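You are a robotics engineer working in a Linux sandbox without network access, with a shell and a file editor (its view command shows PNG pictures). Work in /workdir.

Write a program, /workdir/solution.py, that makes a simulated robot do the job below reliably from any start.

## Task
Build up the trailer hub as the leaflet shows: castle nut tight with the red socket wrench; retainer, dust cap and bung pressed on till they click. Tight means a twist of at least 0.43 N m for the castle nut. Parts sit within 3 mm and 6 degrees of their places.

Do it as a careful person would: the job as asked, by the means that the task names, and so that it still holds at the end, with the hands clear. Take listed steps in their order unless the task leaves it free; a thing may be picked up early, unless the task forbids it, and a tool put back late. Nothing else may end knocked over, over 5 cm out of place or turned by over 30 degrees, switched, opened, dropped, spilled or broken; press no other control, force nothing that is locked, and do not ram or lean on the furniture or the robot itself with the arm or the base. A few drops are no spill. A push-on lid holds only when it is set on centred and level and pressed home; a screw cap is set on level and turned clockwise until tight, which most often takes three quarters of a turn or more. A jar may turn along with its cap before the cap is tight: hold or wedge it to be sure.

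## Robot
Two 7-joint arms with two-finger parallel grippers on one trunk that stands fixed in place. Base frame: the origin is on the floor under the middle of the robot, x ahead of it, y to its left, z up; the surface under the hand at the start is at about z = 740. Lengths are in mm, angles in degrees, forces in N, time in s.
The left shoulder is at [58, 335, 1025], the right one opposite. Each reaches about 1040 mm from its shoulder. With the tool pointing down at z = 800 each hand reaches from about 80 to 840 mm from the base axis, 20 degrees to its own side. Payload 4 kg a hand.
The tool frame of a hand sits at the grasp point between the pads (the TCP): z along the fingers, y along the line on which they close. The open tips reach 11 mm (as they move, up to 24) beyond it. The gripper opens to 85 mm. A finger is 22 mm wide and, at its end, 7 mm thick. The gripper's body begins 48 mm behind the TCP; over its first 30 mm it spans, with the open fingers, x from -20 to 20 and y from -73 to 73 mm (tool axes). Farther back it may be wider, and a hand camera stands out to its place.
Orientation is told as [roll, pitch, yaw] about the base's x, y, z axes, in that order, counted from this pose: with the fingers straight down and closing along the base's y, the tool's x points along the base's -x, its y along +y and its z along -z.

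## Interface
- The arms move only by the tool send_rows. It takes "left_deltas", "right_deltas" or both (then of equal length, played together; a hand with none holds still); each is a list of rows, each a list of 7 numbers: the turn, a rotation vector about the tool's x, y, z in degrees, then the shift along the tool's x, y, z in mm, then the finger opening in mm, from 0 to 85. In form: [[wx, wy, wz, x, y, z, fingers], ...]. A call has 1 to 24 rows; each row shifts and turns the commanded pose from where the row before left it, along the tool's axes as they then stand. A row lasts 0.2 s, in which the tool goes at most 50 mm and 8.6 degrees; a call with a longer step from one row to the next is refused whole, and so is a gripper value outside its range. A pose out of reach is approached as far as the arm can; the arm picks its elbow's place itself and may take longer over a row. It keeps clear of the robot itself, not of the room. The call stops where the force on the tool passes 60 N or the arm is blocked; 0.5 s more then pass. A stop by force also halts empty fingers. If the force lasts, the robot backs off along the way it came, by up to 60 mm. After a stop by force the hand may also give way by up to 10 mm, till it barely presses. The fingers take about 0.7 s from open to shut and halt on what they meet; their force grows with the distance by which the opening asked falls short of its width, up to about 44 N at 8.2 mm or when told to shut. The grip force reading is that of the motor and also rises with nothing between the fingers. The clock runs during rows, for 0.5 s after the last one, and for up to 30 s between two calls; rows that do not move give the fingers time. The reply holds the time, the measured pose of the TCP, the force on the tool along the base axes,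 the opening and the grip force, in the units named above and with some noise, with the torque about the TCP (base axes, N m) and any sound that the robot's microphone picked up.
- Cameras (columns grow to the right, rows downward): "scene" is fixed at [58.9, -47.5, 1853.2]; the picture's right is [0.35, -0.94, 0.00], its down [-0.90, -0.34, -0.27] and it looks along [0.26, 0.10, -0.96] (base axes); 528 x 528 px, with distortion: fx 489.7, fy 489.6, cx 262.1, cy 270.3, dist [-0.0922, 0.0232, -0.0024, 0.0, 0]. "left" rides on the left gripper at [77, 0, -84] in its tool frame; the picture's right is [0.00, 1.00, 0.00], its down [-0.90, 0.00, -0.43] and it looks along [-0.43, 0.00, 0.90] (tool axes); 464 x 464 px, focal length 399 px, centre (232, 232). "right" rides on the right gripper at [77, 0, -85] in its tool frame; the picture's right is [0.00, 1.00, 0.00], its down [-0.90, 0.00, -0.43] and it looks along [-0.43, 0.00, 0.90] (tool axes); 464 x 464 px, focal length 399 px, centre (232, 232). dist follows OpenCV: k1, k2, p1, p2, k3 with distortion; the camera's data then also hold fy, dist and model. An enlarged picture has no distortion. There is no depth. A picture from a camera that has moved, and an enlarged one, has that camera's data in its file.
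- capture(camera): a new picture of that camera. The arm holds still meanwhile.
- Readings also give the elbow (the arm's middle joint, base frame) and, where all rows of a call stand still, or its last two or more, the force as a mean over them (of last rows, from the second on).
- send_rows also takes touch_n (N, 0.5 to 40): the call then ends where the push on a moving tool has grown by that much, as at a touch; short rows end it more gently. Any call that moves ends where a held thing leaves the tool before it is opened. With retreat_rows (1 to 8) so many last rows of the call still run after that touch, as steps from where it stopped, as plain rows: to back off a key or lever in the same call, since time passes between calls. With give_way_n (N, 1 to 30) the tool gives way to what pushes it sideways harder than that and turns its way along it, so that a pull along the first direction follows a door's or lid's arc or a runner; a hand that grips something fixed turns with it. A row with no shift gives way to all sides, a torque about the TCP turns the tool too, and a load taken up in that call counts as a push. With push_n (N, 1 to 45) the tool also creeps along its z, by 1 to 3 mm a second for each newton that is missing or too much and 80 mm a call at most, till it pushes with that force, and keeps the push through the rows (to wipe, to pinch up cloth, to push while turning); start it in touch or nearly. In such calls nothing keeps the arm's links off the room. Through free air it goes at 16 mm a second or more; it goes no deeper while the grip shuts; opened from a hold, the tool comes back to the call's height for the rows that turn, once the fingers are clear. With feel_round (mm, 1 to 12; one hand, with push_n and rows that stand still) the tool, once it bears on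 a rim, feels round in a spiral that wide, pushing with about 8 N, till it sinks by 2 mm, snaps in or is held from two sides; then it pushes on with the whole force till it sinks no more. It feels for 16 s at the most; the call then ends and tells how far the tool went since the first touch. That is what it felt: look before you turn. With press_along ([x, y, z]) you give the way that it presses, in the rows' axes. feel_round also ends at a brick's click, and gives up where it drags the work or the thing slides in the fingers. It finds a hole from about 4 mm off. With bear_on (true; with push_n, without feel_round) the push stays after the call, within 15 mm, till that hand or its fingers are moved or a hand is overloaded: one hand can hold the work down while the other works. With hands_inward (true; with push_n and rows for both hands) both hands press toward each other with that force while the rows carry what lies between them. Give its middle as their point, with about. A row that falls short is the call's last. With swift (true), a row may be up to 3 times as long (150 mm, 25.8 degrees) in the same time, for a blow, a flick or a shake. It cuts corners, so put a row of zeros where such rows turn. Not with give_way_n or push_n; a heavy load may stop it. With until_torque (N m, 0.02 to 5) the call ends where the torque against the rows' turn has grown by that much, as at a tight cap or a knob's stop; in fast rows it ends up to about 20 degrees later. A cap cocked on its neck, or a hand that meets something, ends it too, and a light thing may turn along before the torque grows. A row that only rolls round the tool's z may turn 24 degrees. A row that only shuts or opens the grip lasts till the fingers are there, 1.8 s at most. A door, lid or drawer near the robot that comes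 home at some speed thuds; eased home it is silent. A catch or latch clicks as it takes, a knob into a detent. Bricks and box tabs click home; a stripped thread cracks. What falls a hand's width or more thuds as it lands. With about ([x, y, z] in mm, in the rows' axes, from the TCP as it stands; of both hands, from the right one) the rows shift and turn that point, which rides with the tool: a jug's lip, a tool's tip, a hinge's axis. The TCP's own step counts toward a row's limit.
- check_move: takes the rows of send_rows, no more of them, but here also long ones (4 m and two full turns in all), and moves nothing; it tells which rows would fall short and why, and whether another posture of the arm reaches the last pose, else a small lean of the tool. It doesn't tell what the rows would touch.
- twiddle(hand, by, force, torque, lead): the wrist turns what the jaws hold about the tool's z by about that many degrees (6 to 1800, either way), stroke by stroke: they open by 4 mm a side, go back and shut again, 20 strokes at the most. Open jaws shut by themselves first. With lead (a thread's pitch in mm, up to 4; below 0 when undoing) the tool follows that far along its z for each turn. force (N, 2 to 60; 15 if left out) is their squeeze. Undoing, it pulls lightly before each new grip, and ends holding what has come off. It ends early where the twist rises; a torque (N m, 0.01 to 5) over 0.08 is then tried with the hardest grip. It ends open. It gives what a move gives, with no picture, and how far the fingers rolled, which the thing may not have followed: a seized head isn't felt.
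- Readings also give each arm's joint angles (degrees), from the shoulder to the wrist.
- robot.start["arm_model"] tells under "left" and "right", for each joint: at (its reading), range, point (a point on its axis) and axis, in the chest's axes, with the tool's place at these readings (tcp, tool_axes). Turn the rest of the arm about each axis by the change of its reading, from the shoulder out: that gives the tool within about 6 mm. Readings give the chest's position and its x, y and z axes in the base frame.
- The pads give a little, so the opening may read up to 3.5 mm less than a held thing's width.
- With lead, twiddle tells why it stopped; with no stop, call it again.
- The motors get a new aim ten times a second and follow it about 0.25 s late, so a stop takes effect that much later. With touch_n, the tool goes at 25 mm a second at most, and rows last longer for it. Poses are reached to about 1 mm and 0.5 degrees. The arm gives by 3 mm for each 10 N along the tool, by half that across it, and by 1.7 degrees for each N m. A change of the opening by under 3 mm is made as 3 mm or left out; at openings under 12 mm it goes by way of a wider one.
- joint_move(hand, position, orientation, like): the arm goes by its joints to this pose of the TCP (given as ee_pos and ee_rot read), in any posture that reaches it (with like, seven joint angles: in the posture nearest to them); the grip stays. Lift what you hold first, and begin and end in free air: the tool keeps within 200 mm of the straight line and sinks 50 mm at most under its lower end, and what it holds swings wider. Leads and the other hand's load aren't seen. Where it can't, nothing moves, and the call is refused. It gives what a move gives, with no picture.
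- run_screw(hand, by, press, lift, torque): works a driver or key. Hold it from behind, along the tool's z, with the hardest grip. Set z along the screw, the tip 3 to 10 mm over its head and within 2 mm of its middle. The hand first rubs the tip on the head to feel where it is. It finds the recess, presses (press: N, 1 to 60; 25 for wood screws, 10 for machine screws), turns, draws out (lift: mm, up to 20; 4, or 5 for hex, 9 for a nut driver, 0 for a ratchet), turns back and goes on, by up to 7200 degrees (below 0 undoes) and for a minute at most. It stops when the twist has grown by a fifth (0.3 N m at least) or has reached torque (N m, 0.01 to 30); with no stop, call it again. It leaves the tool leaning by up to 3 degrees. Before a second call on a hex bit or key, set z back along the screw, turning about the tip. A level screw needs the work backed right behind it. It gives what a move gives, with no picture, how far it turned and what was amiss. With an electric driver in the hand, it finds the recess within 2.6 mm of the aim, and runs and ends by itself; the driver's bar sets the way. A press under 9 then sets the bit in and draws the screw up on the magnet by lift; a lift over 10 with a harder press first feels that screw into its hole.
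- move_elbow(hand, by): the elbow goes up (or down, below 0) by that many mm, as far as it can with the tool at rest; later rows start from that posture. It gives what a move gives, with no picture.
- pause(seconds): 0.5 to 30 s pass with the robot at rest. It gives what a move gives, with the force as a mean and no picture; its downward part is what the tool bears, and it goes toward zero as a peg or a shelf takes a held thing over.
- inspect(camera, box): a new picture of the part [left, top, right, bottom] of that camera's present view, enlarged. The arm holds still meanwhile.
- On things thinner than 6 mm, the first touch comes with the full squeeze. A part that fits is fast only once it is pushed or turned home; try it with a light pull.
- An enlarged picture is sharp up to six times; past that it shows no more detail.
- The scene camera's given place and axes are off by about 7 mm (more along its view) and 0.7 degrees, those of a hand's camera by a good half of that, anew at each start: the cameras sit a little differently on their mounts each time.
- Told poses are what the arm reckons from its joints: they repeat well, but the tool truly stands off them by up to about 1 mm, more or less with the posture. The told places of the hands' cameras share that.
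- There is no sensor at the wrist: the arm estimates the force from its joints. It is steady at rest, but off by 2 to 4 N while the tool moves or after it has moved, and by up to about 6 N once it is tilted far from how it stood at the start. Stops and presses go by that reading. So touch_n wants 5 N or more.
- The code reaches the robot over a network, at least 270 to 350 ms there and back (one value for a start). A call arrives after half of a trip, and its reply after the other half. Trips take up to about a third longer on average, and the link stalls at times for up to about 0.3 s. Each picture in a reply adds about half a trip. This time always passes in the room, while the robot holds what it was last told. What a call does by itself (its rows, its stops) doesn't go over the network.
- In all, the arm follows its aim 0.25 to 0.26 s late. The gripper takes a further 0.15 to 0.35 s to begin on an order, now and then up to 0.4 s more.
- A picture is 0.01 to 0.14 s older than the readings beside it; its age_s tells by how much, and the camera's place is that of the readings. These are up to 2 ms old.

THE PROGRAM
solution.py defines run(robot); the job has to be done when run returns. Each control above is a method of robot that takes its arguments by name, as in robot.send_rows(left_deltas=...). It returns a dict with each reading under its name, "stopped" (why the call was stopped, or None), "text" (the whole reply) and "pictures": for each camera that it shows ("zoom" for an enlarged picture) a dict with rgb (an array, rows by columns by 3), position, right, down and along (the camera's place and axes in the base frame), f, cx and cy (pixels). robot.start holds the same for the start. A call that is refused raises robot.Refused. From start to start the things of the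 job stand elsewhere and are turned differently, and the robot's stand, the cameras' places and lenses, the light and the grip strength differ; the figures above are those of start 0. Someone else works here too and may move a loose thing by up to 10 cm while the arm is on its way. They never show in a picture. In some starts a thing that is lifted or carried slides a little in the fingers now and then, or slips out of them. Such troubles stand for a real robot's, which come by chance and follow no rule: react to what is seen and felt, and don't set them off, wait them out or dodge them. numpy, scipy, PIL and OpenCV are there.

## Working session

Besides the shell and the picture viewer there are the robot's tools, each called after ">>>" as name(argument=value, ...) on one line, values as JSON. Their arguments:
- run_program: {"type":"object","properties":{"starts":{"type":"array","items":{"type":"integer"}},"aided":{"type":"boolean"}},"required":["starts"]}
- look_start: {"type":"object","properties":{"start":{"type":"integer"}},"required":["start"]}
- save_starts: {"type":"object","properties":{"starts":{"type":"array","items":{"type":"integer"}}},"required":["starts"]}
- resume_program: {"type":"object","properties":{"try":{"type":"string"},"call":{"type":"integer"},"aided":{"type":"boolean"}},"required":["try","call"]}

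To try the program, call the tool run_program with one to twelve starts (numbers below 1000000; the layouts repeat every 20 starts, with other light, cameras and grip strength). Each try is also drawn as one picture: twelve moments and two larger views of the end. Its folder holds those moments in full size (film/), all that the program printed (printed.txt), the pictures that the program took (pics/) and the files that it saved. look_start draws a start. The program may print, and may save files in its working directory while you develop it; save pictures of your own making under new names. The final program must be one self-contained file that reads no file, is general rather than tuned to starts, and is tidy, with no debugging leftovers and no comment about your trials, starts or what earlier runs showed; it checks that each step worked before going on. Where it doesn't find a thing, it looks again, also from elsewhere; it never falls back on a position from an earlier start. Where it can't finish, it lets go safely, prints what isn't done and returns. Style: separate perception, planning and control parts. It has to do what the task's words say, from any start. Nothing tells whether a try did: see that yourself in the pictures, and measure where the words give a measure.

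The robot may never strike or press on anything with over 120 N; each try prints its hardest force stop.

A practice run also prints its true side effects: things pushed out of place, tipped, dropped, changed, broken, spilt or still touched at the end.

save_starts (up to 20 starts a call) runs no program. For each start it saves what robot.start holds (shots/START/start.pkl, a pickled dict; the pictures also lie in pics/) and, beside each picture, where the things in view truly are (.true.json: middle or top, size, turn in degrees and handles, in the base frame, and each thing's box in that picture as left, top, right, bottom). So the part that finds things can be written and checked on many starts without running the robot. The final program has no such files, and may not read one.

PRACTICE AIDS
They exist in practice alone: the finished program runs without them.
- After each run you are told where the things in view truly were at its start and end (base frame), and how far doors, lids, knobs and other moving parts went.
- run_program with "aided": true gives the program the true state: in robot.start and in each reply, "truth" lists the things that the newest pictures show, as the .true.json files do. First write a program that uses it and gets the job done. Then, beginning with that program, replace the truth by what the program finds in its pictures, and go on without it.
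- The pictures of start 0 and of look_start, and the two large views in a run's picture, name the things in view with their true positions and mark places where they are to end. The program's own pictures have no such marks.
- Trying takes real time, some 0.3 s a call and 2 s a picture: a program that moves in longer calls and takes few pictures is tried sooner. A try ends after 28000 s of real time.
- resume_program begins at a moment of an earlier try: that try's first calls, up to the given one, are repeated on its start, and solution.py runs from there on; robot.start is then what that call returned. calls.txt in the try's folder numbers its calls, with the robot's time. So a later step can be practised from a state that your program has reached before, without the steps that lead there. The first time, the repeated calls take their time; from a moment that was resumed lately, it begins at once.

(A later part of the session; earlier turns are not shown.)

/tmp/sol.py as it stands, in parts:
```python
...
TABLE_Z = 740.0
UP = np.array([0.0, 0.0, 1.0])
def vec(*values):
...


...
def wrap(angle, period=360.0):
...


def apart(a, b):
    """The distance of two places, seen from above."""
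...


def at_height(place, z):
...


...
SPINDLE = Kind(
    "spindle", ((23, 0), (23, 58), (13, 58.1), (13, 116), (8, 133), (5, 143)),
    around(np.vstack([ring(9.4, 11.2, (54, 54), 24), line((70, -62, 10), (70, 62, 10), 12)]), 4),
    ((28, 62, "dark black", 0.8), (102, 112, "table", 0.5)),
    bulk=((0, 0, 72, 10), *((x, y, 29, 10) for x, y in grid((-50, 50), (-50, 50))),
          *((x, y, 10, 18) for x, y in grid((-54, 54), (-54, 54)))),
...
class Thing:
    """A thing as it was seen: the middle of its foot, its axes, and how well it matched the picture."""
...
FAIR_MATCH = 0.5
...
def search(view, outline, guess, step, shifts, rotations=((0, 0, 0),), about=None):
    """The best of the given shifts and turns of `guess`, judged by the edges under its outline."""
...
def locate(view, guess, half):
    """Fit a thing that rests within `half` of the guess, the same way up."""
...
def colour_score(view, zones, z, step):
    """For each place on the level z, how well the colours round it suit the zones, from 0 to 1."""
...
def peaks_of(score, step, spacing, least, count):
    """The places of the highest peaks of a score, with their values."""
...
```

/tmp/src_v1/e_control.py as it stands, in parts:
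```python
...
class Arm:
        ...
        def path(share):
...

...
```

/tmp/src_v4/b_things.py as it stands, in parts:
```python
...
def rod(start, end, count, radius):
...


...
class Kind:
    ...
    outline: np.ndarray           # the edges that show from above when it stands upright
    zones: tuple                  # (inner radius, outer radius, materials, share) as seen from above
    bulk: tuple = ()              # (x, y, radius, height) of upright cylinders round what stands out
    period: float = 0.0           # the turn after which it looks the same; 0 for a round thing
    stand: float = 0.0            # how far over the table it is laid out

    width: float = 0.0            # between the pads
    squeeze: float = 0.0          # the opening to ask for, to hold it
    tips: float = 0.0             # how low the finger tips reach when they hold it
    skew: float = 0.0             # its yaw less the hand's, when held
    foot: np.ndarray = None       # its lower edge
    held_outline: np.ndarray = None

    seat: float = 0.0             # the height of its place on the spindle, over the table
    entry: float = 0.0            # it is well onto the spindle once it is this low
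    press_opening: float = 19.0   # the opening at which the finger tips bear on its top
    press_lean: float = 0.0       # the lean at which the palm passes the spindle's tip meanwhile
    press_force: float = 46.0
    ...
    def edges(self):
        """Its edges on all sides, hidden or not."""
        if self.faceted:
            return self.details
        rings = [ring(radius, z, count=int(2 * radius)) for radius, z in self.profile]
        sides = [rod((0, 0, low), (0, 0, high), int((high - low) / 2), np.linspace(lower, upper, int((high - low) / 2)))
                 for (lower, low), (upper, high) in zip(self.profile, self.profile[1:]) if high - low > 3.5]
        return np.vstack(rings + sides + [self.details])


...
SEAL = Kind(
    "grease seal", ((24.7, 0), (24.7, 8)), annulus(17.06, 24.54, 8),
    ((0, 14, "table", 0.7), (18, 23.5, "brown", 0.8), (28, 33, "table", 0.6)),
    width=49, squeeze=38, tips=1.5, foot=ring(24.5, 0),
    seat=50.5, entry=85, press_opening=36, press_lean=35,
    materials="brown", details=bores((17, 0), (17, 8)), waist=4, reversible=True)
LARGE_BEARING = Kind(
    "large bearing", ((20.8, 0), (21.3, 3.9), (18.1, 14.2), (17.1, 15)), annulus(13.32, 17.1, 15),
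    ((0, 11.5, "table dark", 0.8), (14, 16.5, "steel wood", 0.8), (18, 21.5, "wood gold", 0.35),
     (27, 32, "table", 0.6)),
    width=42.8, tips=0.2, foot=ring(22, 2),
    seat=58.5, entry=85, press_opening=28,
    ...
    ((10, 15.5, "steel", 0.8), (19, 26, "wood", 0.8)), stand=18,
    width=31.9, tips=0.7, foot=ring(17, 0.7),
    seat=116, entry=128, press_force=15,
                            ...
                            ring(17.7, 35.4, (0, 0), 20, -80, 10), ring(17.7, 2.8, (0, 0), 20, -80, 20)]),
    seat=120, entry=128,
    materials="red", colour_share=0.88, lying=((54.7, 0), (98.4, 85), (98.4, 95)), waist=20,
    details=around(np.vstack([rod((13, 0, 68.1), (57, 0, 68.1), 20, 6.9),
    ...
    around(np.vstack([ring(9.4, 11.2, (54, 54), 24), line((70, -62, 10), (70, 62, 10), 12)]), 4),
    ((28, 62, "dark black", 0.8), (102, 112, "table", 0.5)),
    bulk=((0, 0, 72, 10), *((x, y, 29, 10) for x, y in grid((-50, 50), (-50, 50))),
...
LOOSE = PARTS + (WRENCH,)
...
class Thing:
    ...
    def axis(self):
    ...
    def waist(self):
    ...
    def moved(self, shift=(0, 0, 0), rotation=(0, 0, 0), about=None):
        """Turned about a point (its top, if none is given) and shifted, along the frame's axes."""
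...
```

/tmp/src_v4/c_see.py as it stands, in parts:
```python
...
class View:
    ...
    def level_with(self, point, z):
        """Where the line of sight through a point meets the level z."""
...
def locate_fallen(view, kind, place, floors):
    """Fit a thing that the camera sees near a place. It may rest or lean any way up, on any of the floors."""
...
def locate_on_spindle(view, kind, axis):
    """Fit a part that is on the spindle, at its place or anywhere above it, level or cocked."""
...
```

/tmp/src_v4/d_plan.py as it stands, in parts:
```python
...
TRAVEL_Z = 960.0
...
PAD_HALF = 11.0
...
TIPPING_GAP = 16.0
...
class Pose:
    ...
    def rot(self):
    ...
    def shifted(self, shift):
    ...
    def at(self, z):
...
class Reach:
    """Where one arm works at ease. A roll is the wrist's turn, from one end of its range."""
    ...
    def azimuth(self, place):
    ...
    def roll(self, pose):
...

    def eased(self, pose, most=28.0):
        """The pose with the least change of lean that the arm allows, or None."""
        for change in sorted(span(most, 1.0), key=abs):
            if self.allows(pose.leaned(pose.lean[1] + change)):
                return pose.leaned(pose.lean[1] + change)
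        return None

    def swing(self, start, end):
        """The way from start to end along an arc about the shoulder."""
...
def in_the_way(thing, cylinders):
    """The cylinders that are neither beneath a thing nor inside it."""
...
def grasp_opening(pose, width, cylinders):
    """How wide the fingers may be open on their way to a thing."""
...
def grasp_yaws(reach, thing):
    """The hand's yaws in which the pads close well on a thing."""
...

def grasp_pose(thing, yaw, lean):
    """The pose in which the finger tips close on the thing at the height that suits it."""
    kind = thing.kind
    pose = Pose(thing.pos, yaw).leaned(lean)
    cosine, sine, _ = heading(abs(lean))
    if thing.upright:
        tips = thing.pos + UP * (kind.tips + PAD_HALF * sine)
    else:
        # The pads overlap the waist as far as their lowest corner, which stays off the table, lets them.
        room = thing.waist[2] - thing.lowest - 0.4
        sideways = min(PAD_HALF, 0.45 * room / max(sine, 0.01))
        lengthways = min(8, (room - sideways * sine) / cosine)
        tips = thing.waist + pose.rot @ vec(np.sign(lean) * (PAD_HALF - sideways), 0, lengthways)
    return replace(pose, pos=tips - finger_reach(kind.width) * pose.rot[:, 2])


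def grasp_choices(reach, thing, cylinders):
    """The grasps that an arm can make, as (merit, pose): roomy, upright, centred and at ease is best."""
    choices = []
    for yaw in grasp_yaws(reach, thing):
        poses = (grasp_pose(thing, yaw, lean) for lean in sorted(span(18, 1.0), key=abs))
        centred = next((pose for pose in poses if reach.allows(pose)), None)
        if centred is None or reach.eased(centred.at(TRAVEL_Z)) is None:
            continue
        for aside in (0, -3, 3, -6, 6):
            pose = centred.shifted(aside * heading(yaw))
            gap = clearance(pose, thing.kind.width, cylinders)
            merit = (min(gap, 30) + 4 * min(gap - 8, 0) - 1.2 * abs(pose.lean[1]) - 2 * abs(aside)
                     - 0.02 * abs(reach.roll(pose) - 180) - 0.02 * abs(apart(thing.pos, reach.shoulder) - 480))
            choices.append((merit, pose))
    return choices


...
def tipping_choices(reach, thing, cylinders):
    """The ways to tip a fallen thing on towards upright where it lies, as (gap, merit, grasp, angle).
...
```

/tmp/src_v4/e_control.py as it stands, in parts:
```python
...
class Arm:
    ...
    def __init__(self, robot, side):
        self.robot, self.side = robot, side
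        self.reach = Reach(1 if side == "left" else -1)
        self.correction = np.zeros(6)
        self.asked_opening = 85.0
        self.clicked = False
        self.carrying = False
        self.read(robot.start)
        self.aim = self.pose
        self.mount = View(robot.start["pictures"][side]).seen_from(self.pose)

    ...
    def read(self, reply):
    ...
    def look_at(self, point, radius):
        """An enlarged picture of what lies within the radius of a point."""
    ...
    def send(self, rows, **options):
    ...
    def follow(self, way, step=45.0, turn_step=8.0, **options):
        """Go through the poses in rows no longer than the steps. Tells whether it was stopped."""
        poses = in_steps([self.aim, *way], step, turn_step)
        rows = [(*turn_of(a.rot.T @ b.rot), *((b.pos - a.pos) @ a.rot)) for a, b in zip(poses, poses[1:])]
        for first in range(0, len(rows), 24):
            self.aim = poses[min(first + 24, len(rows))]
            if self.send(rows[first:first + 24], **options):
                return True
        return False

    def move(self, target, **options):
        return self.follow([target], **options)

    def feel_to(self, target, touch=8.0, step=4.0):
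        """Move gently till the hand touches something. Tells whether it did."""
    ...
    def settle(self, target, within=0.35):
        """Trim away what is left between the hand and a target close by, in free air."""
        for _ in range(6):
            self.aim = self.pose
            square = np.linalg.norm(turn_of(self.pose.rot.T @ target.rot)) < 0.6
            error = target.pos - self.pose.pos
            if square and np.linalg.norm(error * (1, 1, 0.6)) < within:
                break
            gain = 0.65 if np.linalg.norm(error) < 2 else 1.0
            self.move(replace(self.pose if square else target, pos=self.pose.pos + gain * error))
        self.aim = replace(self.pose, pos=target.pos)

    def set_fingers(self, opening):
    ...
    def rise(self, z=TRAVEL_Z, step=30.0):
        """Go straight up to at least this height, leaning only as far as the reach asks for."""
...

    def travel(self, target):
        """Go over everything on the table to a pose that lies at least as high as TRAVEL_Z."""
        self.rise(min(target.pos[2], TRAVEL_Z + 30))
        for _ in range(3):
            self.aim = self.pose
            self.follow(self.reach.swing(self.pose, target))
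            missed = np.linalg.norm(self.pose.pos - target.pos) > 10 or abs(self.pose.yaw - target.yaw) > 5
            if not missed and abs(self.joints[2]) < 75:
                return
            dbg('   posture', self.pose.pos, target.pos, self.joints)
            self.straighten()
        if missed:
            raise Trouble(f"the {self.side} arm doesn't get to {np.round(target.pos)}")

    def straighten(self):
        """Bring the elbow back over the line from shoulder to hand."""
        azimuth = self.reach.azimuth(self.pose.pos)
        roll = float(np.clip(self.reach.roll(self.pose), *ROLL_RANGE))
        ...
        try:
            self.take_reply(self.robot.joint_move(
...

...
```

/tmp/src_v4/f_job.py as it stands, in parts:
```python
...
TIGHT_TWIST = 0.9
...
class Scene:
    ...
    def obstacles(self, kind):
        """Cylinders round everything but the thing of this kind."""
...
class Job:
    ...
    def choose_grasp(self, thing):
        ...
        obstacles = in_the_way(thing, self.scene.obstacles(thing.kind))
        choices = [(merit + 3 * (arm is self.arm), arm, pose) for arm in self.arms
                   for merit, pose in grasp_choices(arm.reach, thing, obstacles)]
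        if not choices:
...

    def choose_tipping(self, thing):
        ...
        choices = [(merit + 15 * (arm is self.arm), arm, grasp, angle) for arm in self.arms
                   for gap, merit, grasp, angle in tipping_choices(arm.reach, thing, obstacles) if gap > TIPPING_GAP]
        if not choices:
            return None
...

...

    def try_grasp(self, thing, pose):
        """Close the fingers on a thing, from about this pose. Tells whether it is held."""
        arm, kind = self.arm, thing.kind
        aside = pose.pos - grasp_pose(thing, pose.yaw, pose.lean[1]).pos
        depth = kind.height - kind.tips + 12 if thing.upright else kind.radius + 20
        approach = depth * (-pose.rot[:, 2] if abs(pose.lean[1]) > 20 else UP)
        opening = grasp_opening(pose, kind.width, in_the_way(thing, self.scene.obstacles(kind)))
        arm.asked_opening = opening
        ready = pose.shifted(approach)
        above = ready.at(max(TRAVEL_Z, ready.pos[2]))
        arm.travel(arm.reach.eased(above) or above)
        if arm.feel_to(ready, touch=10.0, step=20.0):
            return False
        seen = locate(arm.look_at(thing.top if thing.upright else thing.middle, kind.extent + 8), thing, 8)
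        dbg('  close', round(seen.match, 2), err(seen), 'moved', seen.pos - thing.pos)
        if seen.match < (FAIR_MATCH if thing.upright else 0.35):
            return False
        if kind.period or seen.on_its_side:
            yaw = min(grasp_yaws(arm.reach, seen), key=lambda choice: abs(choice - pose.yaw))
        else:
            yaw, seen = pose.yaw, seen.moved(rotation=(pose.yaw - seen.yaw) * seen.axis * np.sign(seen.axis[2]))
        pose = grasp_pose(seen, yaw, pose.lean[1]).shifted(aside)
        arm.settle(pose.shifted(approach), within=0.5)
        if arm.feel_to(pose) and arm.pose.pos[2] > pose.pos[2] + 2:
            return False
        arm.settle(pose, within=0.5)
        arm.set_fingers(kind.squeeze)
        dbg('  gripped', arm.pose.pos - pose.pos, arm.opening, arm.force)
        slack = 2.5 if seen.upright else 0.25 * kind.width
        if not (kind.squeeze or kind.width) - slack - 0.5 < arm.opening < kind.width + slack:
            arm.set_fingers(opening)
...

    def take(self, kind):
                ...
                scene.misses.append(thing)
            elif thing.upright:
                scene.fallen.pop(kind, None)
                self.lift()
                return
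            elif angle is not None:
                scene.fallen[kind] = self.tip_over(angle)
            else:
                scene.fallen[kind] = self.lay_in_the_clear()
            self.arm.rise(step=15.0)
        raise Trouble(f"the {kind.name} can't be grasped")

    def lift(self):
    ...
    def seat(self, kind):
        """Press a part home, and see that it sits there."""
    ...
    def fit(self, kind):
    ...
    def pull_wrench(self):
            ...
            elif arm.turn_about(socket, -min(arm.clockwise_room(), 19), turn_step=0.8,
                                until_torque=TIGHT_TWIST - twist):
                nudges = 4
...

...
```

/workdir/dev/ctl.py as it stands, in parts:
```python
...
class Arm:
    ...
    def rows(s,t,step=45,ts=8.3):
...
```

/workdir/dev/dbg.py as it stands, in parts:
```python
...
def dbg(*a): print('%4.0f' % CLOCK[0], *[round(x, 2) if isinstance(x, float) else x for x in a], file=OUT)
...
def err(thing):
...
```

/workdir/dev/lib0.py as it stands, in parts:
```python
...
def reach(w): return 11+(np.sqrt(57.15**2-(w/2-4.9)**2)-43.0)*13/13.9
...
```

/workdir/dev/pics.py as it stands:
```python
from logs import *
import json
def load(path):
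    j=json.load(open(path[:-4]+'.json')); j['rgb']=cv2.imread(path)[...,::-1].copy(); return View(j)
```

View /tmp/h.png

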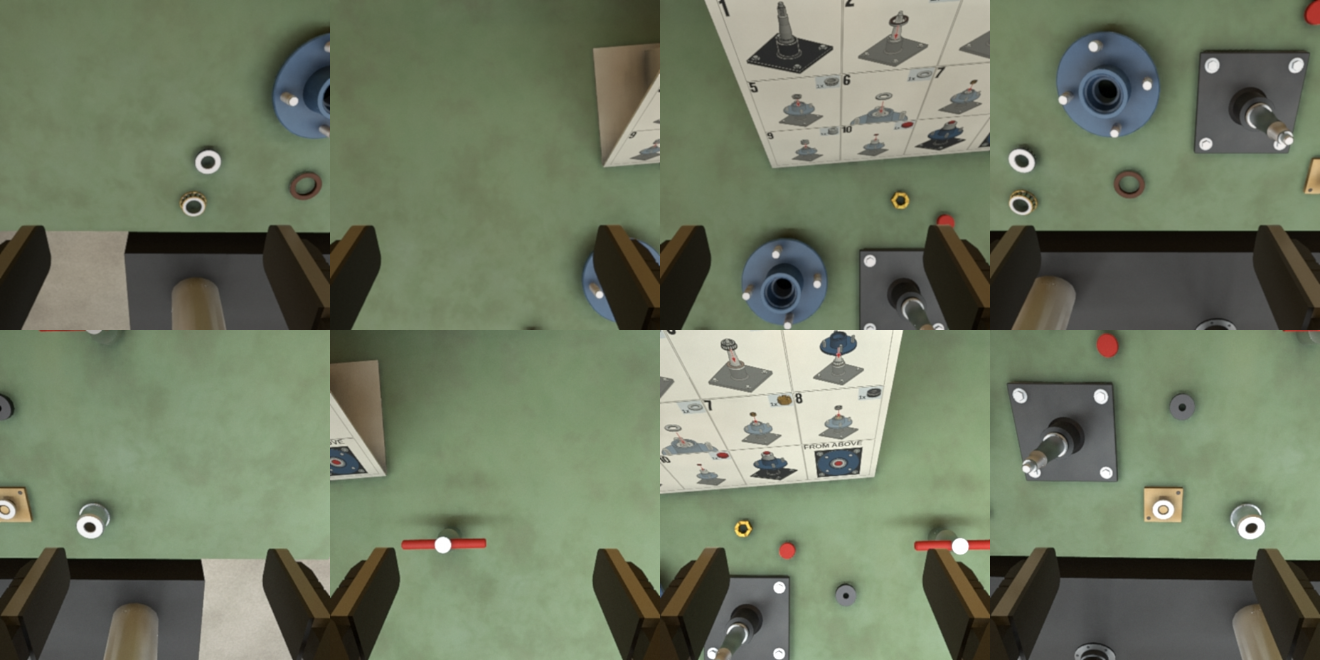

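```bash
cd /workdir; cat > /tmp/t5.py <<'EOF'
import sys; sys.path.insert(0,'/workdir/dev')
from pics import *
for run in ('5','16','18'):
  fs=[f for f in sorted(glob.glob('/workdir/runs/041_start%s/pics/*.png'%run)) if '000_' not in f][:8]
  for f in (fs[3],fs[7]):
    v=load(f)
    for zones in (SPINDLE.zones, ((28, 62, "dark black", 0.8), (102, 112, "table", 0.8)), ((28, 62, "dark black", 0.8), (100, 108, "table", 0.9))):
        sc=colour_score(v,zones,740+SPINDLE.outline[0,2],3.0)
        print(run,[(p.round().tolist(),round(c,2),round(locate(v,Thing(SPINDLE,at_height(p,740)),20).match,2)) for p,c in peaks_of(sc,3.0,112,0.2,6)])
EOF
OMP_NUM_THREADS=1 python3 /tmp/t5.py
```

```text
5 [([165.0, 140.0], 1.0, 0.0), ([165.0, 201.0], 1.0, 0.0), ([164.0, 258.0], 1.0, 0.0), ([163.0, 316.0], 1.0, 0.0), ([433.0, 5.0], 1.0, 0.53)]
5 [([429.0, 11.0], 1.0, 0.54), ([160.0, 152.0], 0.49, 0.0), ([161.0, 88.0], 0.48, 0.0), ([158.0, -35.0], 0.46, 0.0)]
5 [([429.0, 13.0], 1.0, 0.56), ([159.0, 158.0], 0.3, 0.0), ([159.0, 90.0], 0.28, 0.0), ([157.0, -38.0], 0.27, 0.13)]
5 [([157.0, -297.0], 1.0, 0.16), ([165.0, -70.0], 1.0, 0.0), ([165.0, -14.0], 1.0, 0.0), ([162.0, 46.0], 1.0, 0.14), ([431.0, -5.0], 1.0, 0.72)]
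5 [([429.0, -8.0], 1.0, 0.73), ([159.0, -139.0], 0.44, 0.0), ([152.0, -310.0], 0.42, 0.0), ([159.0, -56.0], 0.41, 0.0), ([157.0, 58.0], 0.39, 0.0)]
5 [([428.0, -11.0], 1.0, 0.73), ([157.0, -160.0], 0.25, 0.0), ([152.0, -308.0], 0.24, 0.15), ([158.0, -55.0], 0.22, 0.0)]
16 [([164.0, 107.0], 1.0, 0.0), ([164.0, 167.0], 1.0, 0.0), ([163.0, 227.0], 1.0, 0.0), ([160.0, 286.0], 1.0, 0.0), ([430.0, -1.0], 1.0, 0.79)]
16 [([427.0, 6.0], 1.0, 0.8), ([158.0, 265.0], 0.54, 0.0), ([158.0, 46.0], 0.5, 0.0), ([155.0, -58.0], 0.48, 0.0), ([189.0, 171.0], 0.23, 0.0)]
16 [([427.0, 9.0], 1.0, 0.78), ([157.0, 266.0], 0.34, 0.0), ([158.0, 49.0], 0.3, 0.0), ([155.0, -54.0], 0.28, 0.0)]
16 [([164.0, -132.0], 1.0, 0.0), ([164.0, -69.0], 1.0, 0.0), ([162.0, -8.0], 1.0, 0.0), ([427.0, -4.0], 1.0, 0.49), ([154.0, 81.0], 0.95, 0.0)]
16 [([426.0, -7.0], 1.0, 0.5), ([159.0, -131.0], 0.42, 0.0), ([159.0, -288.0], 0.41, 0.0), ([155.0, -51.0], 0.4, 0.0), ([156.0, 64.0], 0.32, 0.0)]
16 [([425.0, -11.0], 1.0, 0.5), ([156.0, -131.0], 0.23, 0.0), ([157.0, -289.0], 0.22, 0.0), ([156.0, -53.0], 0.22, 0.0)]
18 [([159.0, -55.0], 1.0, 0.0), ([163.0, 195.0], 1.0, 0.0), ([163.0, 259.0], 1.0, 0.0), ([425.0, 100.0], 1.0, 0.94), ([154.0, 346.0], 0.99, 0.0)]
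18 [([425.0, 100.0], 1.0, 0.94), ([157.0, 283.0], 0.54, 0.0), ([157.0, 163.0], 0.52, 0.0), ([153.0, -63.0], 0.46, 0.0), ([178.0, 52.0], 0.22, 0.23)]
18 [([425.0, 100.0], 1.0, 0.94), ([156.0, 286.0], 0.35, 0.0), ([157.0, 161.0], 0.33, 0.0), ([153.0, -62.0], 0.29, 0.0)]
18 [([165.0, -175.0], 1.0, 0.0), ([165.0, -116.0], 1.0, 0.0), ([163.0, -57.0], 1.0, 0.0), ([178.0, 30.0], 0.87, 0.22), ([425.0, 84.0], 0.37, 0.45)]
18 [([160.0, -130.0], 0.45, 0.0), ([160.0, -69.0], 0.45, 0.0), ([156.0, -321.0], 0.42, 0.0)]
18 [([158.0, -127.0], 0.26, 0.0), ([158.0, -188.0], 0.26, 0.0), ([155.0, -319.0], 0.24, 0.0)]
```

```bash
cd /workdir; cat > dev/ed.py <<'EOF'
def sub(path, old, new, count=1):
    path='/workdir/src/'+path
    s=open(path).read(); assert s.count(old)>=1, (path, old[:70]); open(path,'w').write(s.replace(old,new,count))
def between(path, a, b, new):
    path='/workdir/src/'+path
    s=open(path).read(); i=s.index(a); j=s.index(b,i); open(path,'w').write(s[:i]+new+s[j:])
EOF
python3 - <<'EOF'
import sys; sys.path.insert(0,'/workdir/dev')
from ed import *
sub('b_things.py','(102, 112, "table", 0.5)','(102, 112, "table", 0.75)')
sub('b_things.py','width=31.9, tips=0.7,','width=31.9, tips=-1.5,')
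sub('b_things.py','seat=120, entry=128,\n    materials="red"','seat=120, entry=126,\n    materials="red"')
sub('d_plan.py','''            merit = (min(gap, 30) + 4 * min(gap - 8, 0) - 1.2 * abs(pose.lean[1]) - 2 * abs(aside)
                     - 0.02 * abs(reach.roll(pose) - 180) - 0.02 * abs(apart(thing.pos, reach.shoulder) - 480))
''','''            merit = (min(gap, 30) + 4 * min(gap - 8, 0) - 1.2 * abs(pose.lean[1]) - 2 * abs(aside)
                     - 0.02 * abs(reach.roll(pose) - 180) - 0.05 * abs(raised.lean[1]) - reach.strain(thing.pos))
''')
sub('d_plan.py','''        if centred is None or reach.eased(centred.at(TRAVEL_Z)) is None:
            continue
''','''        raised = centred and reach.eased(centred.at(TRAVEL_Z))
        if raised is None:
            continue
''')
sub('d_plan.py','''    def eased(self, pose, most=28.0):''','''    def strain(self, place):
        """A toll for working at a place: it grows with the stretch, and with reaching across the trunk."""
        distance, across = apart(place, self.shoulder), -self.sign * self.azimuth(place)
        return 0.02 * abs(distance - 480) + max(distance - 600, 0) * (0.1 + 0.015 * max(across - 55, 0))

    def eased(self, pose, most=28.0):''')
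between('e_control.py','        for first in range(0, len(rows), 24):','    def move(self','''        for first in range(0, len(rows), 24):
            if self.send(rows[first:first + 24], **options):
                return True
            self.aim = poses[min(first + 24, len(rows))]
        return False

''')
between('e_control.py','    def travel(self, target):','    def straighten(self):','''    def travel(self, target):
        """Go over everything on the table to a pose at least as high as TRAVEL_Z. Tells whether it got there."""
        self.rise(min(target.pos[2], TRAVEL_Z + 30))
        for attempt in range(3):
            if attempt:
                dbg('   posture', self.pose.pos, target.pos, self.joints)
                self.straighten()
            self.aim = self.pose
            self.follow(self.reach.swing(self.pose, target))
            arrived = np.linalg.norm(self.pose.pos - target.pos) < 10 and abs(self.pose.yaw - target.yaw) < 5
            if arrived and abs(self.joints[2]) < 75:
                break
        return arrived

''')
sub('e_control.py','''        self.carrying = False
        self.read(robot.start)''','''        self.carrying = False
        self.balked = []        # the poses to which it didn't get
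        self.read(robot.start)''')
sub('e_control.py','''    def straighten(self):''','''    def shuns(self, pose):
        return any(apart(pose.pos, other.pos) < 40 and abs(pose.yaw - other.yaw) < 45 for other in self.balked)

    def straighten(self):''')
sub('f_job.py','''        choices = [(merit + 3 * (arm is self.arm), arm, pose) for arm in self.arms
                   for merit, pose in grasp_choices(arm.reach, thing, obstacles)]''','''        choices = [(merit + 3 * (arm is self.arm), arm, pose) for arm in self.arms
                   for merit, pose in grasp_choices(arm.reach, thing, obstacles) if not arm.shuns(pose)]''')
sub('f_job.py','''in tipping_choices(arm.reach, thing, obstacles) if gap > TIPPING_GAP]''','''in tipping_choices(arm.reach, thing, obstacles)
                   if gap > TIPPING_GAP and not arm.shuns(grasp)]''')
between('f_job.py','    def try_grasp(self, thing, pose):','        arm.set_fingers(kind.squeeze)','''    def try_grasp(self, thing, pose):
        """Close the fingers on a thing, from about this pose. Tells whether it is held."""
        arm, kind = self.arm, thing.kind
        aside = pose.pos - grasp_pose(thing, pose.yaw, pose.lean[1]).pos
        depth = kind.height - kind.tips + 12 if thing.upright else kind.radius + 20
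        approach = depth * (-pose.rot[:, 2] if abs(pose.lean[1]) > 20 else UP)
        opening = grasp_opening(pose, kind.width, in_the_way(thing, self.scene.obstacles(kind)))
        arm.asked_opening = opening
        ready = pose.shifted(approach)
        above = ready.at(max(TRAVEL_Z, ready.pos[2]))
        if not arm.travel(arm.reach.eased(above) or above):
            arm.balked.append(pose)
            return False
        if arm.feel_to(ready, touch=10.0, step=20.0):
            return False
        seen = locate(arm.look_at(thing.top if thing.upright else thing.middle, kind.extent + 8), thing, 8)
        dbg('  close', round(seen.match, 2), err(seen), 'moved', seen.pos - thing.pos)
        if seen.match < (FAIR_MATCH if thing.upright else 0.35):
            return False
        seen, yaw = squared_up(arm.reach, seen, pose.yaw)
        pose = grasp_pose(seen, yaw, pose.lean[1]).shifted(aside)
        arm.settle(pose.shifted(approach), within=0.5)
        if arm.feel_to(pose) and arm.pose.pos[2] > pose.pos[2] + 2 - min(kind.tips, 0):
            return False
        if kind.tips > 0:
            arm.settle(pose, within=0.5)
''')
sub('d_plan.py','''def grasp_pose(thing, yaw, lean):''','''def squared_up(reach, thing, yaw):
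    """A thing and the hand's yaw for it, near the one given.

    Of the turns in which the thing looks alike, it is given the one that goes with that yaw.
    """
    kind = thing.kind
    if kind.period or thing.on_its_side:
        yaw = min(grasp_yaws(reach, thing), key=lambda choice: abs(choice - yaw))
    if thing.on_its_side:
        return thing, yaw
    angle = yaw + kind.skew - thing.yaw
    angle -= wrap(angle, kind.period) if kind.period else 0
    return thing.moved(rotation=wrap(angle) * thing.axis * np.sign(thing.axis[2])), yaw


def grasp_pose(thing, yaw, lean):''')
sub('f_job.py','until_torque=TIGHT_TWIST - twist):','until_torque=max(TIGHT_TWIST - twist, 0.3)):')
EOF
cat dev/x1.py; python3 dev/res.py 041_start5; cat > dev/x1.py <<'EOF'
def exp(job):
    global VERBOSE
    VERBOSE = True
    job.seat(SEAL)
    job.scene.fitted.append(Thing(SEAL, at_height(job.axis, TABLE_Z + SEAL.seat)))
    job.fit(LARGE_BEARING)
EOF
python3 dev/res.py 041_start5 seat_grease_seal
```

```text
def exp(job):
    arm = job.arm; arm.carrying = False
    def rep(s):
        arm.look(); dbg(s, arm.pose.pos, arm.pose.lean, arm.opening, tru(LARGE_BEARING), err(job.hold.carried_by(arm.pose)))
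    rep('start')
    arm.read(arm.robot.pause(seconds=5.0)); rep('paused')
    for z in (830, 880, 930, 960):
        arm.move(arm.reach.eased(arm.aim.at(z)), step=30.0); rep('up')
    job.carry_to(job.axis, arm.reach.pose(job.axis, 180).yaw); rep('carried')
[('fit_grease_seal', 65, 130), ('lower_onto_spindle_grease_seal', 74, 152), ('seat_grease_seal', 84, 170), ('fit_large_bearing', 98, 193)]
/workdir/runs/041_start5 call 84 t 170.4
```

>>> resume_program(try="041_start5", call=84, aided=true)

```text
start 5: the program ran to its end; ended at 231 s after 37 calls; force stops 0; side effects: none; picture: runs/042_start5/film.png
truly, at the start (base frame, mm): grease seal middle [305.0, 168.0, 744.0], turned -99.0 degrees; large bearing middle [272.0, 343.0, 747.0], turned 162.0 degrees; hub casting middle [459.0, 186.0, 775.0], turned 55.0 degrees; small bearing middle [350.0, 325.0, 747.0], turned -85.0 degrees; spindle washer middle [320.0, -140.0, 760.0], turned -90.0 degrees; castle nut middle [580.0, 5.0, 747.0], turned 58.0 degrees; nut retainer middle [471.0, -163.0, 746.0], turned 110.0 degrees; dust cap middle [299.0, -274.0, 759.0], turned -4.0 degrees; rubber bung middle [544.0, -67.0, 747.0], turned 47.0 degrees; red socket wrench middle [564.0, -317.0, 779.0], turned -89.0 degrees; trailer hub leaflet middle [744.0, 8.0, 873.0], turned -85.0 degrees
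truly, at the end (base frame, mm): grease seal middle [430.0, 0.0, 794.0], turned -107.0 degrees; large bearing middle [270.0, 343.0, 747.0], turned 169.0 degrees; hub casting middle [459.0, 186.0, 775.0], turned 55.0 degrees; small bearing middle [350.0, 325.0, 747.0], turned -85.0 degrees; spindle washer middle [320.0, -140.0, 760.0], turned -90.0 degrees; castle nut middle [580.0, 5.0, 747.0], turned 58.0 degrees; nut retainer middle [471.0, -163.0, 746.0], turned 110.0 degrees; dust cap middle [299.0, -274.0, 759.0], turned -4.0 degrees; rubber bung middle [544.0, -67.0, 747.0], turned 47.0 degrees; red socket wrench middle [564.0, -317.0, 779.0], turned -89.0 degrees
solution.py:568: RuntimeWarning: divide by zero encountered in divide
  lengths = 5.3 / (alike * np.exp(-(offsets ** 2).sum(2) / 9 - (across / 0.8) ** 2)).sum(1)
solution.py:569: RuntimeWarning: invalid value encountered in matmul
  marks = np.cumsum(lengths / (alike @ lengths) ** 0.7)
ng in things)
              ~~~~~^^^^^^^^^^^^^^^^^^^^^^^^^^^^^^^^^^^^^^^^^^^^^^^^^^^^^^^^^^^
  File "solution.py", line 669, in slide
    points, along = trace(view, telling_edges(view, thing), thing)
                                ~~~~~~~~~~~~~^^^^^^^^^^^^^
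  File "solution.py", line 570, in telling_edges
    count = int(lengths.sum() / 2)
OverflowError: cannot convert float infinity to integer
```

```bash
cd /workdir; cut -c1-170 runs/042_start5/dbg.txt | head -70
```

```text
 183      press [428.6   2.6 827. ] [0.9 2.1 7.7] 36.0 False
 184      press [428.4   2.7 826.8] [-1.6  3.5 16.7] 36.3 False
 185      press [428.3   2.9 826.7] [-2.2  2.8 24.9] 36.3 False
 186      press [428.1   3.  826.6] [-2.6  4.4 33.4] 36.9 False
 187      press [427.8   3.4 826.5] [-2.3  5.  41.2] 37.2 False
 188      press [426.6   4.2 822.8] [-2.3  2.3 38.7] 37.2 False
 189      press [426.4   4.4 822.7] [-2.3  3.3 45.9] 37.2 False
 189    pressed [426.4   4.4 822.7] [-2.3  3.3 45.9] 37.2 False
 191    stop [427.6   3.  832.2] [ 1.8  0.5 -1.7] stopped in row 4 (left hand): the held thing left the tool; the commanded pose is now the 
 194   left -0.8
 197   seen 0.78 over seat 0.2 tilt 0 e(1.3 0.3 0.7 t0)
 197   grasp left [272.2 344.  740. ] roll 180 lean -9.0 aside 0 gap 33
 202   grasp left [272.  343.4 740. ] roll 180 lean -9.0 aside 0 gap 33
 214   close 1.0 e(1.1 0.3 0.5 t0) moved [ 1.1 -0.1  0. ]
 223   gripped [ 0.6 -0.1  3.8] 40.3 [ 0.8  0.5 10.5]
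 224    stop [276.4 343.6 783.8] [-0.1 -1.5 -2.3] stopped in row 3 (left hand): the held thing left the tool; the commanded pose is now the 
 224   SLIPPED [276.4 343.6 783.8] 0.0
 230 Traceback (most recent call last):
  File "solution.py", line 2086, in run
    try: main(Spy(robot))
         ~~~~^^^^^^^^^^^^
  File "solution.py", line 2091, in main
    def main(robot): exp(restore(robot, BLOB))
                     ~~~^^^^^^^^^^^^^^^^^^^^^^
  File "solution.py", line 2097, in exp
    job.fit(LARGE_BEARING)
    ~~~~~~~^^^^^^^^^^^^^^^
  File "solution.py", line 2072, in g
    return f(job, *a, **k)
  File "solution.py", line 1913, in fit
    self.put_on(kind)
    ~~~~~~~~~~~^^^^^^
  File "solution.py", line 1845, in put_on
    self.take(kind)
    ~~~~~~~~~^^^^^^
  File "solution.py", line 1705, in take
    thing = self.find(kind)
  File "solution.py", line 1656, in find
    thing = self.find_fallen(kind)
  File "solution.py", line 1633, in find_fallen
    near = self.hunt(kind, self.poses_round(scene.fallen[kind]))
  File "solution.py", line 1617, in hunt
    thing = locate_fallen(view, kind, place, scene.floors(view, place, kind))
  File "solution.py", line 2044, in g
    return f(view, *a)
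  File "solution.py", line 713, in locate_fallen
    rests = [thing for tilt, spin in kind.rests for thing in best_of(postures(kind, tilt, spin, 5), floor)]
                                                             ~~~~~~~^^^^^^^^^^^^^^^^^^^^^^^^^^^^^^^^^^^^^^
  File "solution.py", line 709, in best_of
    return sorted(things, key=lambda thing: -thing.match)[:2]
           ~~~~~~^^^^^^^^^^^^^^^^^^^^^^^^^^^^^^^^^^^^^^^^
  File "solution.py", line 708, in <genexpr>
    things = (slide(view, resting(view, thing, floor), 12 + 0.4 * kind.extent) for thing in things)
              ~~~~~^^^^^^^^^^^^^^^^^^^^^^^^^^^^^^^^^^^^^^^^^^^^^^^^^^^^^^^^^^^
  File "solution.py", line 669, in slide
    points, along = trace(view, telling_edges(view, thing), thing)
                                ~~~~~~~~~~~~~^^^^^^^^^^^^^
  File "solution.py", line 570, in telling_edges
    count = int(lengths.sum() / 2)
OverflowError: cannot convert float infinity to integer
```

```bash
cd /workdir; python3 - <<'EOF'
import glob,re,collections
D=collections.defaultdict(list)
for f in sorted(glob.glob('runs/04[012]_*/dbg.txt')+glob.glob('runs/039_*/dbg.txt')):
    k=None;lean=0
    for l in open(f):
        m=re.match(r'\s*\d+ == (.*)',l)
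        if m: k=m.group(1).replace('fit the ','')[:13]
        m=re.search(r'grasp .* lean (\S+)',l)
        if m: lean=float(m.group(1))
        m=re.search(r'gripped \[(.*?)\] (\S+) \[(.*?)\]',l)
        if m and '040' not in f: D[k].append('%s/%s%s'%(m.group(2),m.group(1).split()[2],'(L%d)'%lean if lean else ''))
for k in D: print(k,' '.join(D[k]))
EOF
```

```text
grease seal 37.2/0.2 39.1/1.5 38.4/0.3 37.1/1.4 38.0/0.9 37.2/1. 36.7/1. 38.8/0.6 39.2/1.2 39.2/0.4 39.7/1. 37.2/0.7 36.9/0.3 37.6/0.4 39.1/0.3 37.6/1.6
large bearing 42.3/0.2 42.8/0.7 41.9/0.1 42.5/0. 41.9/0.3 42.4/-0.1 42.5/1. 42.8/0.1 42.8/0.4 42.3/0. 41.9/-0.1 42.9/-0.1 42.8/0.7(L-1) 42.3/-0.2 42.8/0.1 42.4/0.2 42.8/0.5 42.4/-0.3
hub casting 56.4/-0.2 56.4/0.4 56.6/-0.2 56.3/0. 56.4/0.5 56.4/0. 56.4/0.1 56.2/0.4 56.3/0.3 56.3/0. 56.3/-0.2 56.4/0.3 56.4/0.5 56.4/-0.1 56.4/-0.5
small bearing 38.8/0.1(L-4) 38.6/0. 38.9/-0.1 38.4/0.2 38.4/0.1 38.8/0.7 38.5/0. 38.9/-0.3 38.9/0.3(L3) 38.4/0.3 38.8/0.3 38.8/-0.1(L-4) 38.8/0.3 38.8/0.1
spindle washe 32.8/-0.1 32.8/0.1 0.0/3.8 32.0/0.3 32.8/0.3 31.7/0.4 31.6/0.8 32.0/0.5 0.0/6.3 0.0/3.1 0.0/2.3 0.0/3.2 32.9/-0.1 0.0/3.7 31.9/-0.7 32.6/0.1 32.8/0.5 31.9/0.6 32.9/0.2 32.9/0.2 32.8/0.2 32.5/0.3
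castle nut 24.2/0.5 23.9/0.4 24.0/0.5 24.0/0.5 23.9/-0. 24.1/0.5 23.9/-0.5 23.9/0.3 24.1/0.7 23.9/0.5 23.9/0.3 24.0/0.1 24.0/0.2
wrench 34.7/0.2
nut retainer 33.1/-0.7 34.0/-0.2 34.0/-0.1 34.1/-0.4 34.0/0.2 33.7/0.2 33.1/0.5 33.2/0.4 33.2/0.3 33.7/-0.2 34.0/-0.3
dust cap 43.7/-0. 43.2/0.2 44.0/0.4 43.7/0.1 44.0/-0. 43.6/-0.3 43.2/0.3 44.1/-0.2 44.0/0.7 43.5/0.2 43.2/0.4 43.5/0.1 43.6/0.1
rubber bung 25.0/0.1 24.8/0.3 25.2/0.1 25.1/0.3 24.8/-0.5 25.2/0.3 24.9/-0.2 25.1/0.4 25.3/-0.1 25.2/-0. 25.2/0.7
tighten the c 34.7/-0.1 34.8/-0.2 34.9/0.2 34.7/0. 34.8/0.4 34.7/0.2 34.7/-0.3 34.8/-0.4 34.7/-0.2 34.8/0.1 34.9/0.4 34.9/-0.2 34.8/-0.3
None 40.3/3.8(L-9)
```

```bash
cd /workdir; python3 - <<'EOF'
import sys; sys.path.insert(0,'/workdir/dev')
from ed import *
sub('b_things.py','width=42.8, tips=0.2,','width=42.8, tips=-1.3,')
sub('b_things.py','''    tips: float = 0.0             # how low the finger tips reach when they hold it
''','''    gives: float = 2.0            # how much narrower the grip may read
    tips: float = 0.0             # how low the finger tips are sent; for a low rim, they brush the table
''')
sub('b_things.py','width=49, squeeze=38, tips=1.5,','width=49, squeeze=38, gives=14, tips=1.5,')
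between('b_things.py','        sides = [rod(','        return np.vstack(rings + sides','''        sides = []
        for (lower, low), (upper, high) in zip(self.profile, self.profile[1:]):
            count = max(2, int((high - low) / 2))
            if high - low > 3.5:
                sides.append(rod((0, 0, low), (0, 0, high), count, np.linspace(lower, upper, count)))
''')
between('d_plan.py','    if thing.upright:\n        tips = thing.pos','    return replace(pose, pos=tips','''    if thing.upright:
        # A low rim is taken near the lower corner of leaning pads.
        sideways, lengthways = 5.0 if kind.tips < 0 and abs(lean) > 3 else PAD_HALF, 0.0
        contact = thing.pos + UP * (kind.tips + sideways * sine)
    else:
        # The pads overlap the waist as far as their lowest corner, which stays off the table, lets them.
        room = thing.waist[2] - thing.lowest - 0.4
        sideways = min(PAD_HALF, 0.45 * room / max(sine, 0.01))
        contact, lengthways = thing.waist, min(8, (room - sideways * sine) / cosine)
    tips = contact + pose.rot @ vec(np.sign(lean) * (PAD_HALF - sideways), 0, lengthways)
''')
sub('f_job.py','''        if kind.tips > 0:
            arm.settle(pose, within=0.5)
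''','''        arm.settle(pose, within=0.5)
''')
sub('f_job.py','''        slack = 2.5 if seen.upright else 0.25 * kind.width
        if not (kind.squeeze or kind.width) - slack - 0.5 < arm.opening < kind.width + slack:''','''        slack = 0 if seen.upright else 0.2 * kind.width
        if not -kind.gives - slack < arm.opening - kind.width < 2.5 + slack:''')
sub('e_control.py','''            if square and np.linalg.norm(error * (1, 1, 0.6)) < within:
                break''','''            if (square and np.linalg.norm(error * (1, 1, 0.6)) < within) or (error[2] < 0 and self.force[2] > 10):
                break''')
sub('e_control.py','"""Trim away what is left between the hand and a target close by, in free air."""','"""Trim away what is left between the hand and a target close by, unless the hand bears on something."""')
sub('c_see.py','lengths = 5.3 / (alike * np.exp(-(offsets ** 2).sum(2) / 9 - (across / 0.8) ** 2)).sum(1)','np.fill_diagonal(alike, 1.0)\n    lengths = 5.3 / (alike * np.exp(-(offsets ** 2).sum(2) / 9 - (across / 0.8) ** 2)).sum(1)')
EOF
dev/build.sh; cat > dev/t_fuzz.py <<'EOF'
from pics import *
import time, traceback, warnings, multiprocessing as mp
warnings.simplefilter('error')
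fs=sorted(glob.glob('/workdir/runs/041_*/pics/*.png')); fs=[f for f in fs if 'scene' not in f]
def one(seed):
    r=np.random.default_rng(seed); v=load(fs[r.integers(len(fs))]); k=LOOSE[seed%10]
    px=r.uniform(-0.3,1.3,2)*v.rgb.shape[0]; d=v.rot@vec(*((px-v.centre)/v.focal),1)
    if d[2]>-0.2: return
    place=v.level_with(v.pos+d,750); floors=[740.]+sorted(r.uniform(745,895,r.integers(2)).tolist()); t0=time.process_time()
    try:
        f=locate_fallen(v,k,place,floors); g=locate(v,f,8); locate_on_spindle(v,k,place)
        for reach in (Reach(1),Reach(-1)):
            cyl=np.array([(500,0,880,20.)]); ch=grasp_choices(reach,f,cyl); tipping_choices(reach,f,cyl)
            if ch: squared_up(reach,g,ch[0][1].yaw)
    except Exception: return seed,k.name,v.focal,traceback.format_exc()[-500:]
    if time.process_time()-t0>25: return seed,k.name,v.focal,time.process_time()-t0
if __name__=='__main__':
    cv2.setNumThreads(1)
    with mp.Pool(2) as P:
        for r in P.imap_unordered(one,range(int(sys.argv[1]),int(sys.argv[2]))):
            if r: print(*r,flush=True)
EOF
cd dev; OMP_NUM_THREADS=1 timeout 560 python3 t_fuzz.py 0 160 2>&1 | tail -60
```

```text
Exception ignored in: <_io.FileIO name='/workdir/runs/041_start11/pics/116_zoom.json' mode='rb' closefd=True>
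Traceback (most recent call last):
  File "/workdir/dev/pics.py", line 4, in load
    j=json.load(open(path[:-4]+'.json')); j['rgb']=cv2.imread(path)[...,::-1].copy(); return View(j)
ResourceWarning: unclosed file <_io.TextIOWrapper name='/workdir/runs/041_start11/pics/116_zoom.json' mode='r' encoding='UTF-8'>
Exception ignored in: <_io.FileIO name='/workdir/runs/041_start13/pics/351_left.json' mode='rb' closefd=True>
Traceback (most recent call last):
  File "/workdir/dev/pics.py", line 4, in load
    j=json.load(open(path[:-4]+'.json')); j['rgb']=cv2.imread(path)[...,::-1].copy(); return View(j)
ResourceWarning: unclosed file <_io.TextIOWrapper name='/workdir/runs/041_start13/pics/351_left.json' mode='r' encoding='UTF-8'>
Exception ignored in: <_io.FileIO name='/workdir/runs/041_start15/pics/571_zoom.json' mode='rb' closefd=True>
Traceback (most recent call last):
  File "/workdir/dev/pics.py", line 4, in load
    j=json.load(open(path[:-4]+'.json')); j['rgb']=cv2.imread(path)[...,::-1].copy(); return View(j)
ResourceWarning: unclosed file <_io.TextIOWrapper name='/workdir/runs/041_start15/pics/571_zoom.json' mode='r' encoding='UTF-8'>
Exception ignored in: <_io.FileIO name='/workdir/runs/041_start18/pics/090_zoom.json' mode='rb' closefd=True>
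Traceback (most recent call last):
  File "/workdir/dev/pics.py", line 4, in load
    j=json.load(open(path[:-4]+'.json')); j['rgb']=cv2.imread(path)[...,::-1].copy(); return View(j)
ResourceWarning: unclosed file <_io.TextIOWrapper name='/workdir/runs/041_start18/pics/090_zoom.json' mode='r' encoding='UTF-8'>
Exception ignored in: <_io.FileIO name='/workdir/runs/041_start17/pics/509_right.json' mode='rb' closefd=True>
Traceback (most recent call last):
  File "/workdir/dev/pics.py", line 4, in load
    j=json.load(open(path[:-4]+'.json')); j['rgb']=cv2.imread(path)[...,::-1].copy(); return View(j)
ResourceWarning: unclosed file <_io.TextIOWrapper name='/workdir/runs/041_start17/pics/509_right.json' mode='r' encoding='UTF-8'>
Exception ignored in: <_io.FileIO name='/workdir/runs/041_start17/pics/598_zoom.json' mode='rb' closefd=True>
Traceback (most recent call last):
  File "/workdir/dev/pics.py", line 4, in load
    j=json.load(open(path[:-4]+'.json')); j['rgb']=cv2.imread(path)[...,::-1].copy(); return View(j)
ResourceWarning: unclosed file <_io.TextIOWrapper name='/workdir/runs/041_start17/pics/598_zoom.json' mode='r' encoding='UTF-8'>
Exception ignored in: <_io.FileIO name='/workdir/runs/041_start13/pics/325_left.json' mode='rb' closefd=True>
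Traceback (most recent call last):
  File "/workdir/dev/pics.py", line 4, in load
    j=json.load(open(path[:-4]+'.json')); j['rgb']=cv2.imread(path)[...,::-1].copy(); return View(j)
ResourceWarning: unclosed file <_io.TextIOWrapper name='/workdir/runs/041_start13/pics/325_left.json' mode='r' encoding='UTF-8'>
Exception ignored in: <_io.FileIO name='/workdir/runs/041_start11/pics/289_right.json' mode='rb' closefd=True>
Traceback (most recent call last):
  File "/workdir/dev/pics.py", line 4, in load
    j=json.load(open(path[:-4]+'.json')); j['rgb']=cv2.imread(path)[...,::-1].copy(); return View(j)
ResourceWarning: unclosed file <_io.TextIOWrapper name='/workdir/runs/041_start11/pics/289_right.json' mode='r' encoding='UTF-8'>
Exception ignored in: <_io.FileIO name='/workdir/runs/041_start6/pics/355_right.json' mode='rb' closefd=True>
Traceback (most recent call last):
  File "/workdir/dev/pics.py", line 4, in load
    j=json.load(open(path[:-4]+'.json')); j['rgb']=cv2.imread(path)[...,::-1].copy(); return View(j)
ResourceWarning: unclosed file <_io.TextIOWrapper name='/workdir/runs/041_start6/pics/355_right.json' mode='r' encoding='UTF-8'>
Exception ignored in: <_io.FileIO name='/workdir/runs/041_start10/pics/177_right.json' mode='rb' closefd=True>
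Traceback (most recent call last):
  File "/workdir/dev/pics.py", line 4, in load
    j=json.load(open(path[:-4]+'.json')); j['rgb']=cv2.imread(path)[...,::-1].copy(); return View(j)
ResourceWarning: unclosed file <_io.TextIOWrapper name='/workdir/runs/041_start10/pics/177_right.json' mode='r' encoding='UTF-8'>
Exception ignored in: <_io.FileIO name='/workdir/runs/041_start14/pics/455_right.json' mode='rb' closefd=True>
Traceback (most recent call last):
  File "/workdir/dev/pics.py", line 4, in load
    j=json.load(open(path[:-4]+'.json')); j['rgb']=cv2.imread(path)[...,::-1].copy(); return View(j)
ResourceWarning: unclosed file <_io.TextIOWrapper name='/workdir/runs/041_start14/pics/455_right.json' mode='r' encoding='UTF-8'>
Exception ignored in: <_io.FileIO name='/workdir/runs/041_start2/pics/657_zoom.json' mode='rb' closefd=True>
Traceback (most recent call last):
  File "/workdir/dev/pics.py", line 4, in load
    j=json.load(open(path[:-4]+'.json')); j['rgb']=cv2.imread(path)[...,::-1].copy(); return View(j)
ResourceWarning: unclosed file <_io.TextIOWrapper name='/workdir/runs/041_start2/pics/657_zoom.json' mode='r' encoding='UTF-8'>
```

```bash
cd /workdir/dev; sed -i "s/warnings.simplefilter('error')/warnings.simplefilter('error', RuntimeWarning)/" t_fuzz.py; OMP_NUM_THREADS=1 timeout 560 python3 t_fuzz.py 0 200 2>&1 | tail -50
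```

```text
41 large bearing 1045.1 hings)
              ~~~~~^^^^^^^^^^^^^^^^^^^^^^^^^^^^^^^^^^^^^^^^^^^^^^^^^^^^^^^^^^^
  File "/tmp/sol.py", line 674, in slide
    points, along = trace(view, telling_edges(view, thing), thing)
                                ~~~~~~~~~~~~~^^^^^^^^^^^^^
  File "/tmp/sol.py", line 576, in telling_edges
    return edges[np.searchsorted(marks, marks[-1] * (np.arange(count) + 0.5) / count)]
                                        ~~~~~^^^^
IndexError: index -1 is out of bounds for axis 0 with size 0

66 nut retainer 807.8 hings)
              ~~~~~^^^^^^^^^^^^^^^^^^^^^^^^^^^^^^^^^^^^^^^^^^^^^^^^^^^^^^^^^^^
  File "/tmp/sol.py", line 674, in slide
    points, along = trace(view, telling_edges(view, thing), thing)
                                ~~~~~~~~~~~~~^^^^^^^^^^^^^
  File "/tmp/sol.py", line 576, in telling_edges
    return edges[np.searchsorted(marks, marks[-1] * (np.arange(count) + 0.5) / count)]
                                        ~~~~~^^^^
IndexError: index -1 is out of bounds for axis 0 with size 0

99 red socket wrench 943.8 arse", cell] = cv2.resize(self.edge_field(0.5 * cell), None, fx=1 / cell, fy=1 / cell,
                                       ~~~~~~~~~~^^^^^^^^^^^^^^^^^^^^^^^^^^^^^^^^^^^^^^^^^^^^^^^^^^^^^^^^^^^^^
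                                                  interpolation=cv2.INTER_AREA)
                                                  ^^^^^^^^^^^^^^^^^^^^^^^^^^^^^
cv2.error: OpenCV(4.12.0) /io/opencv/modules/imgproc/src/resize.cpp:4214: error: (-215:Assertion failed) !dsize.empty() in function 'resize'
```

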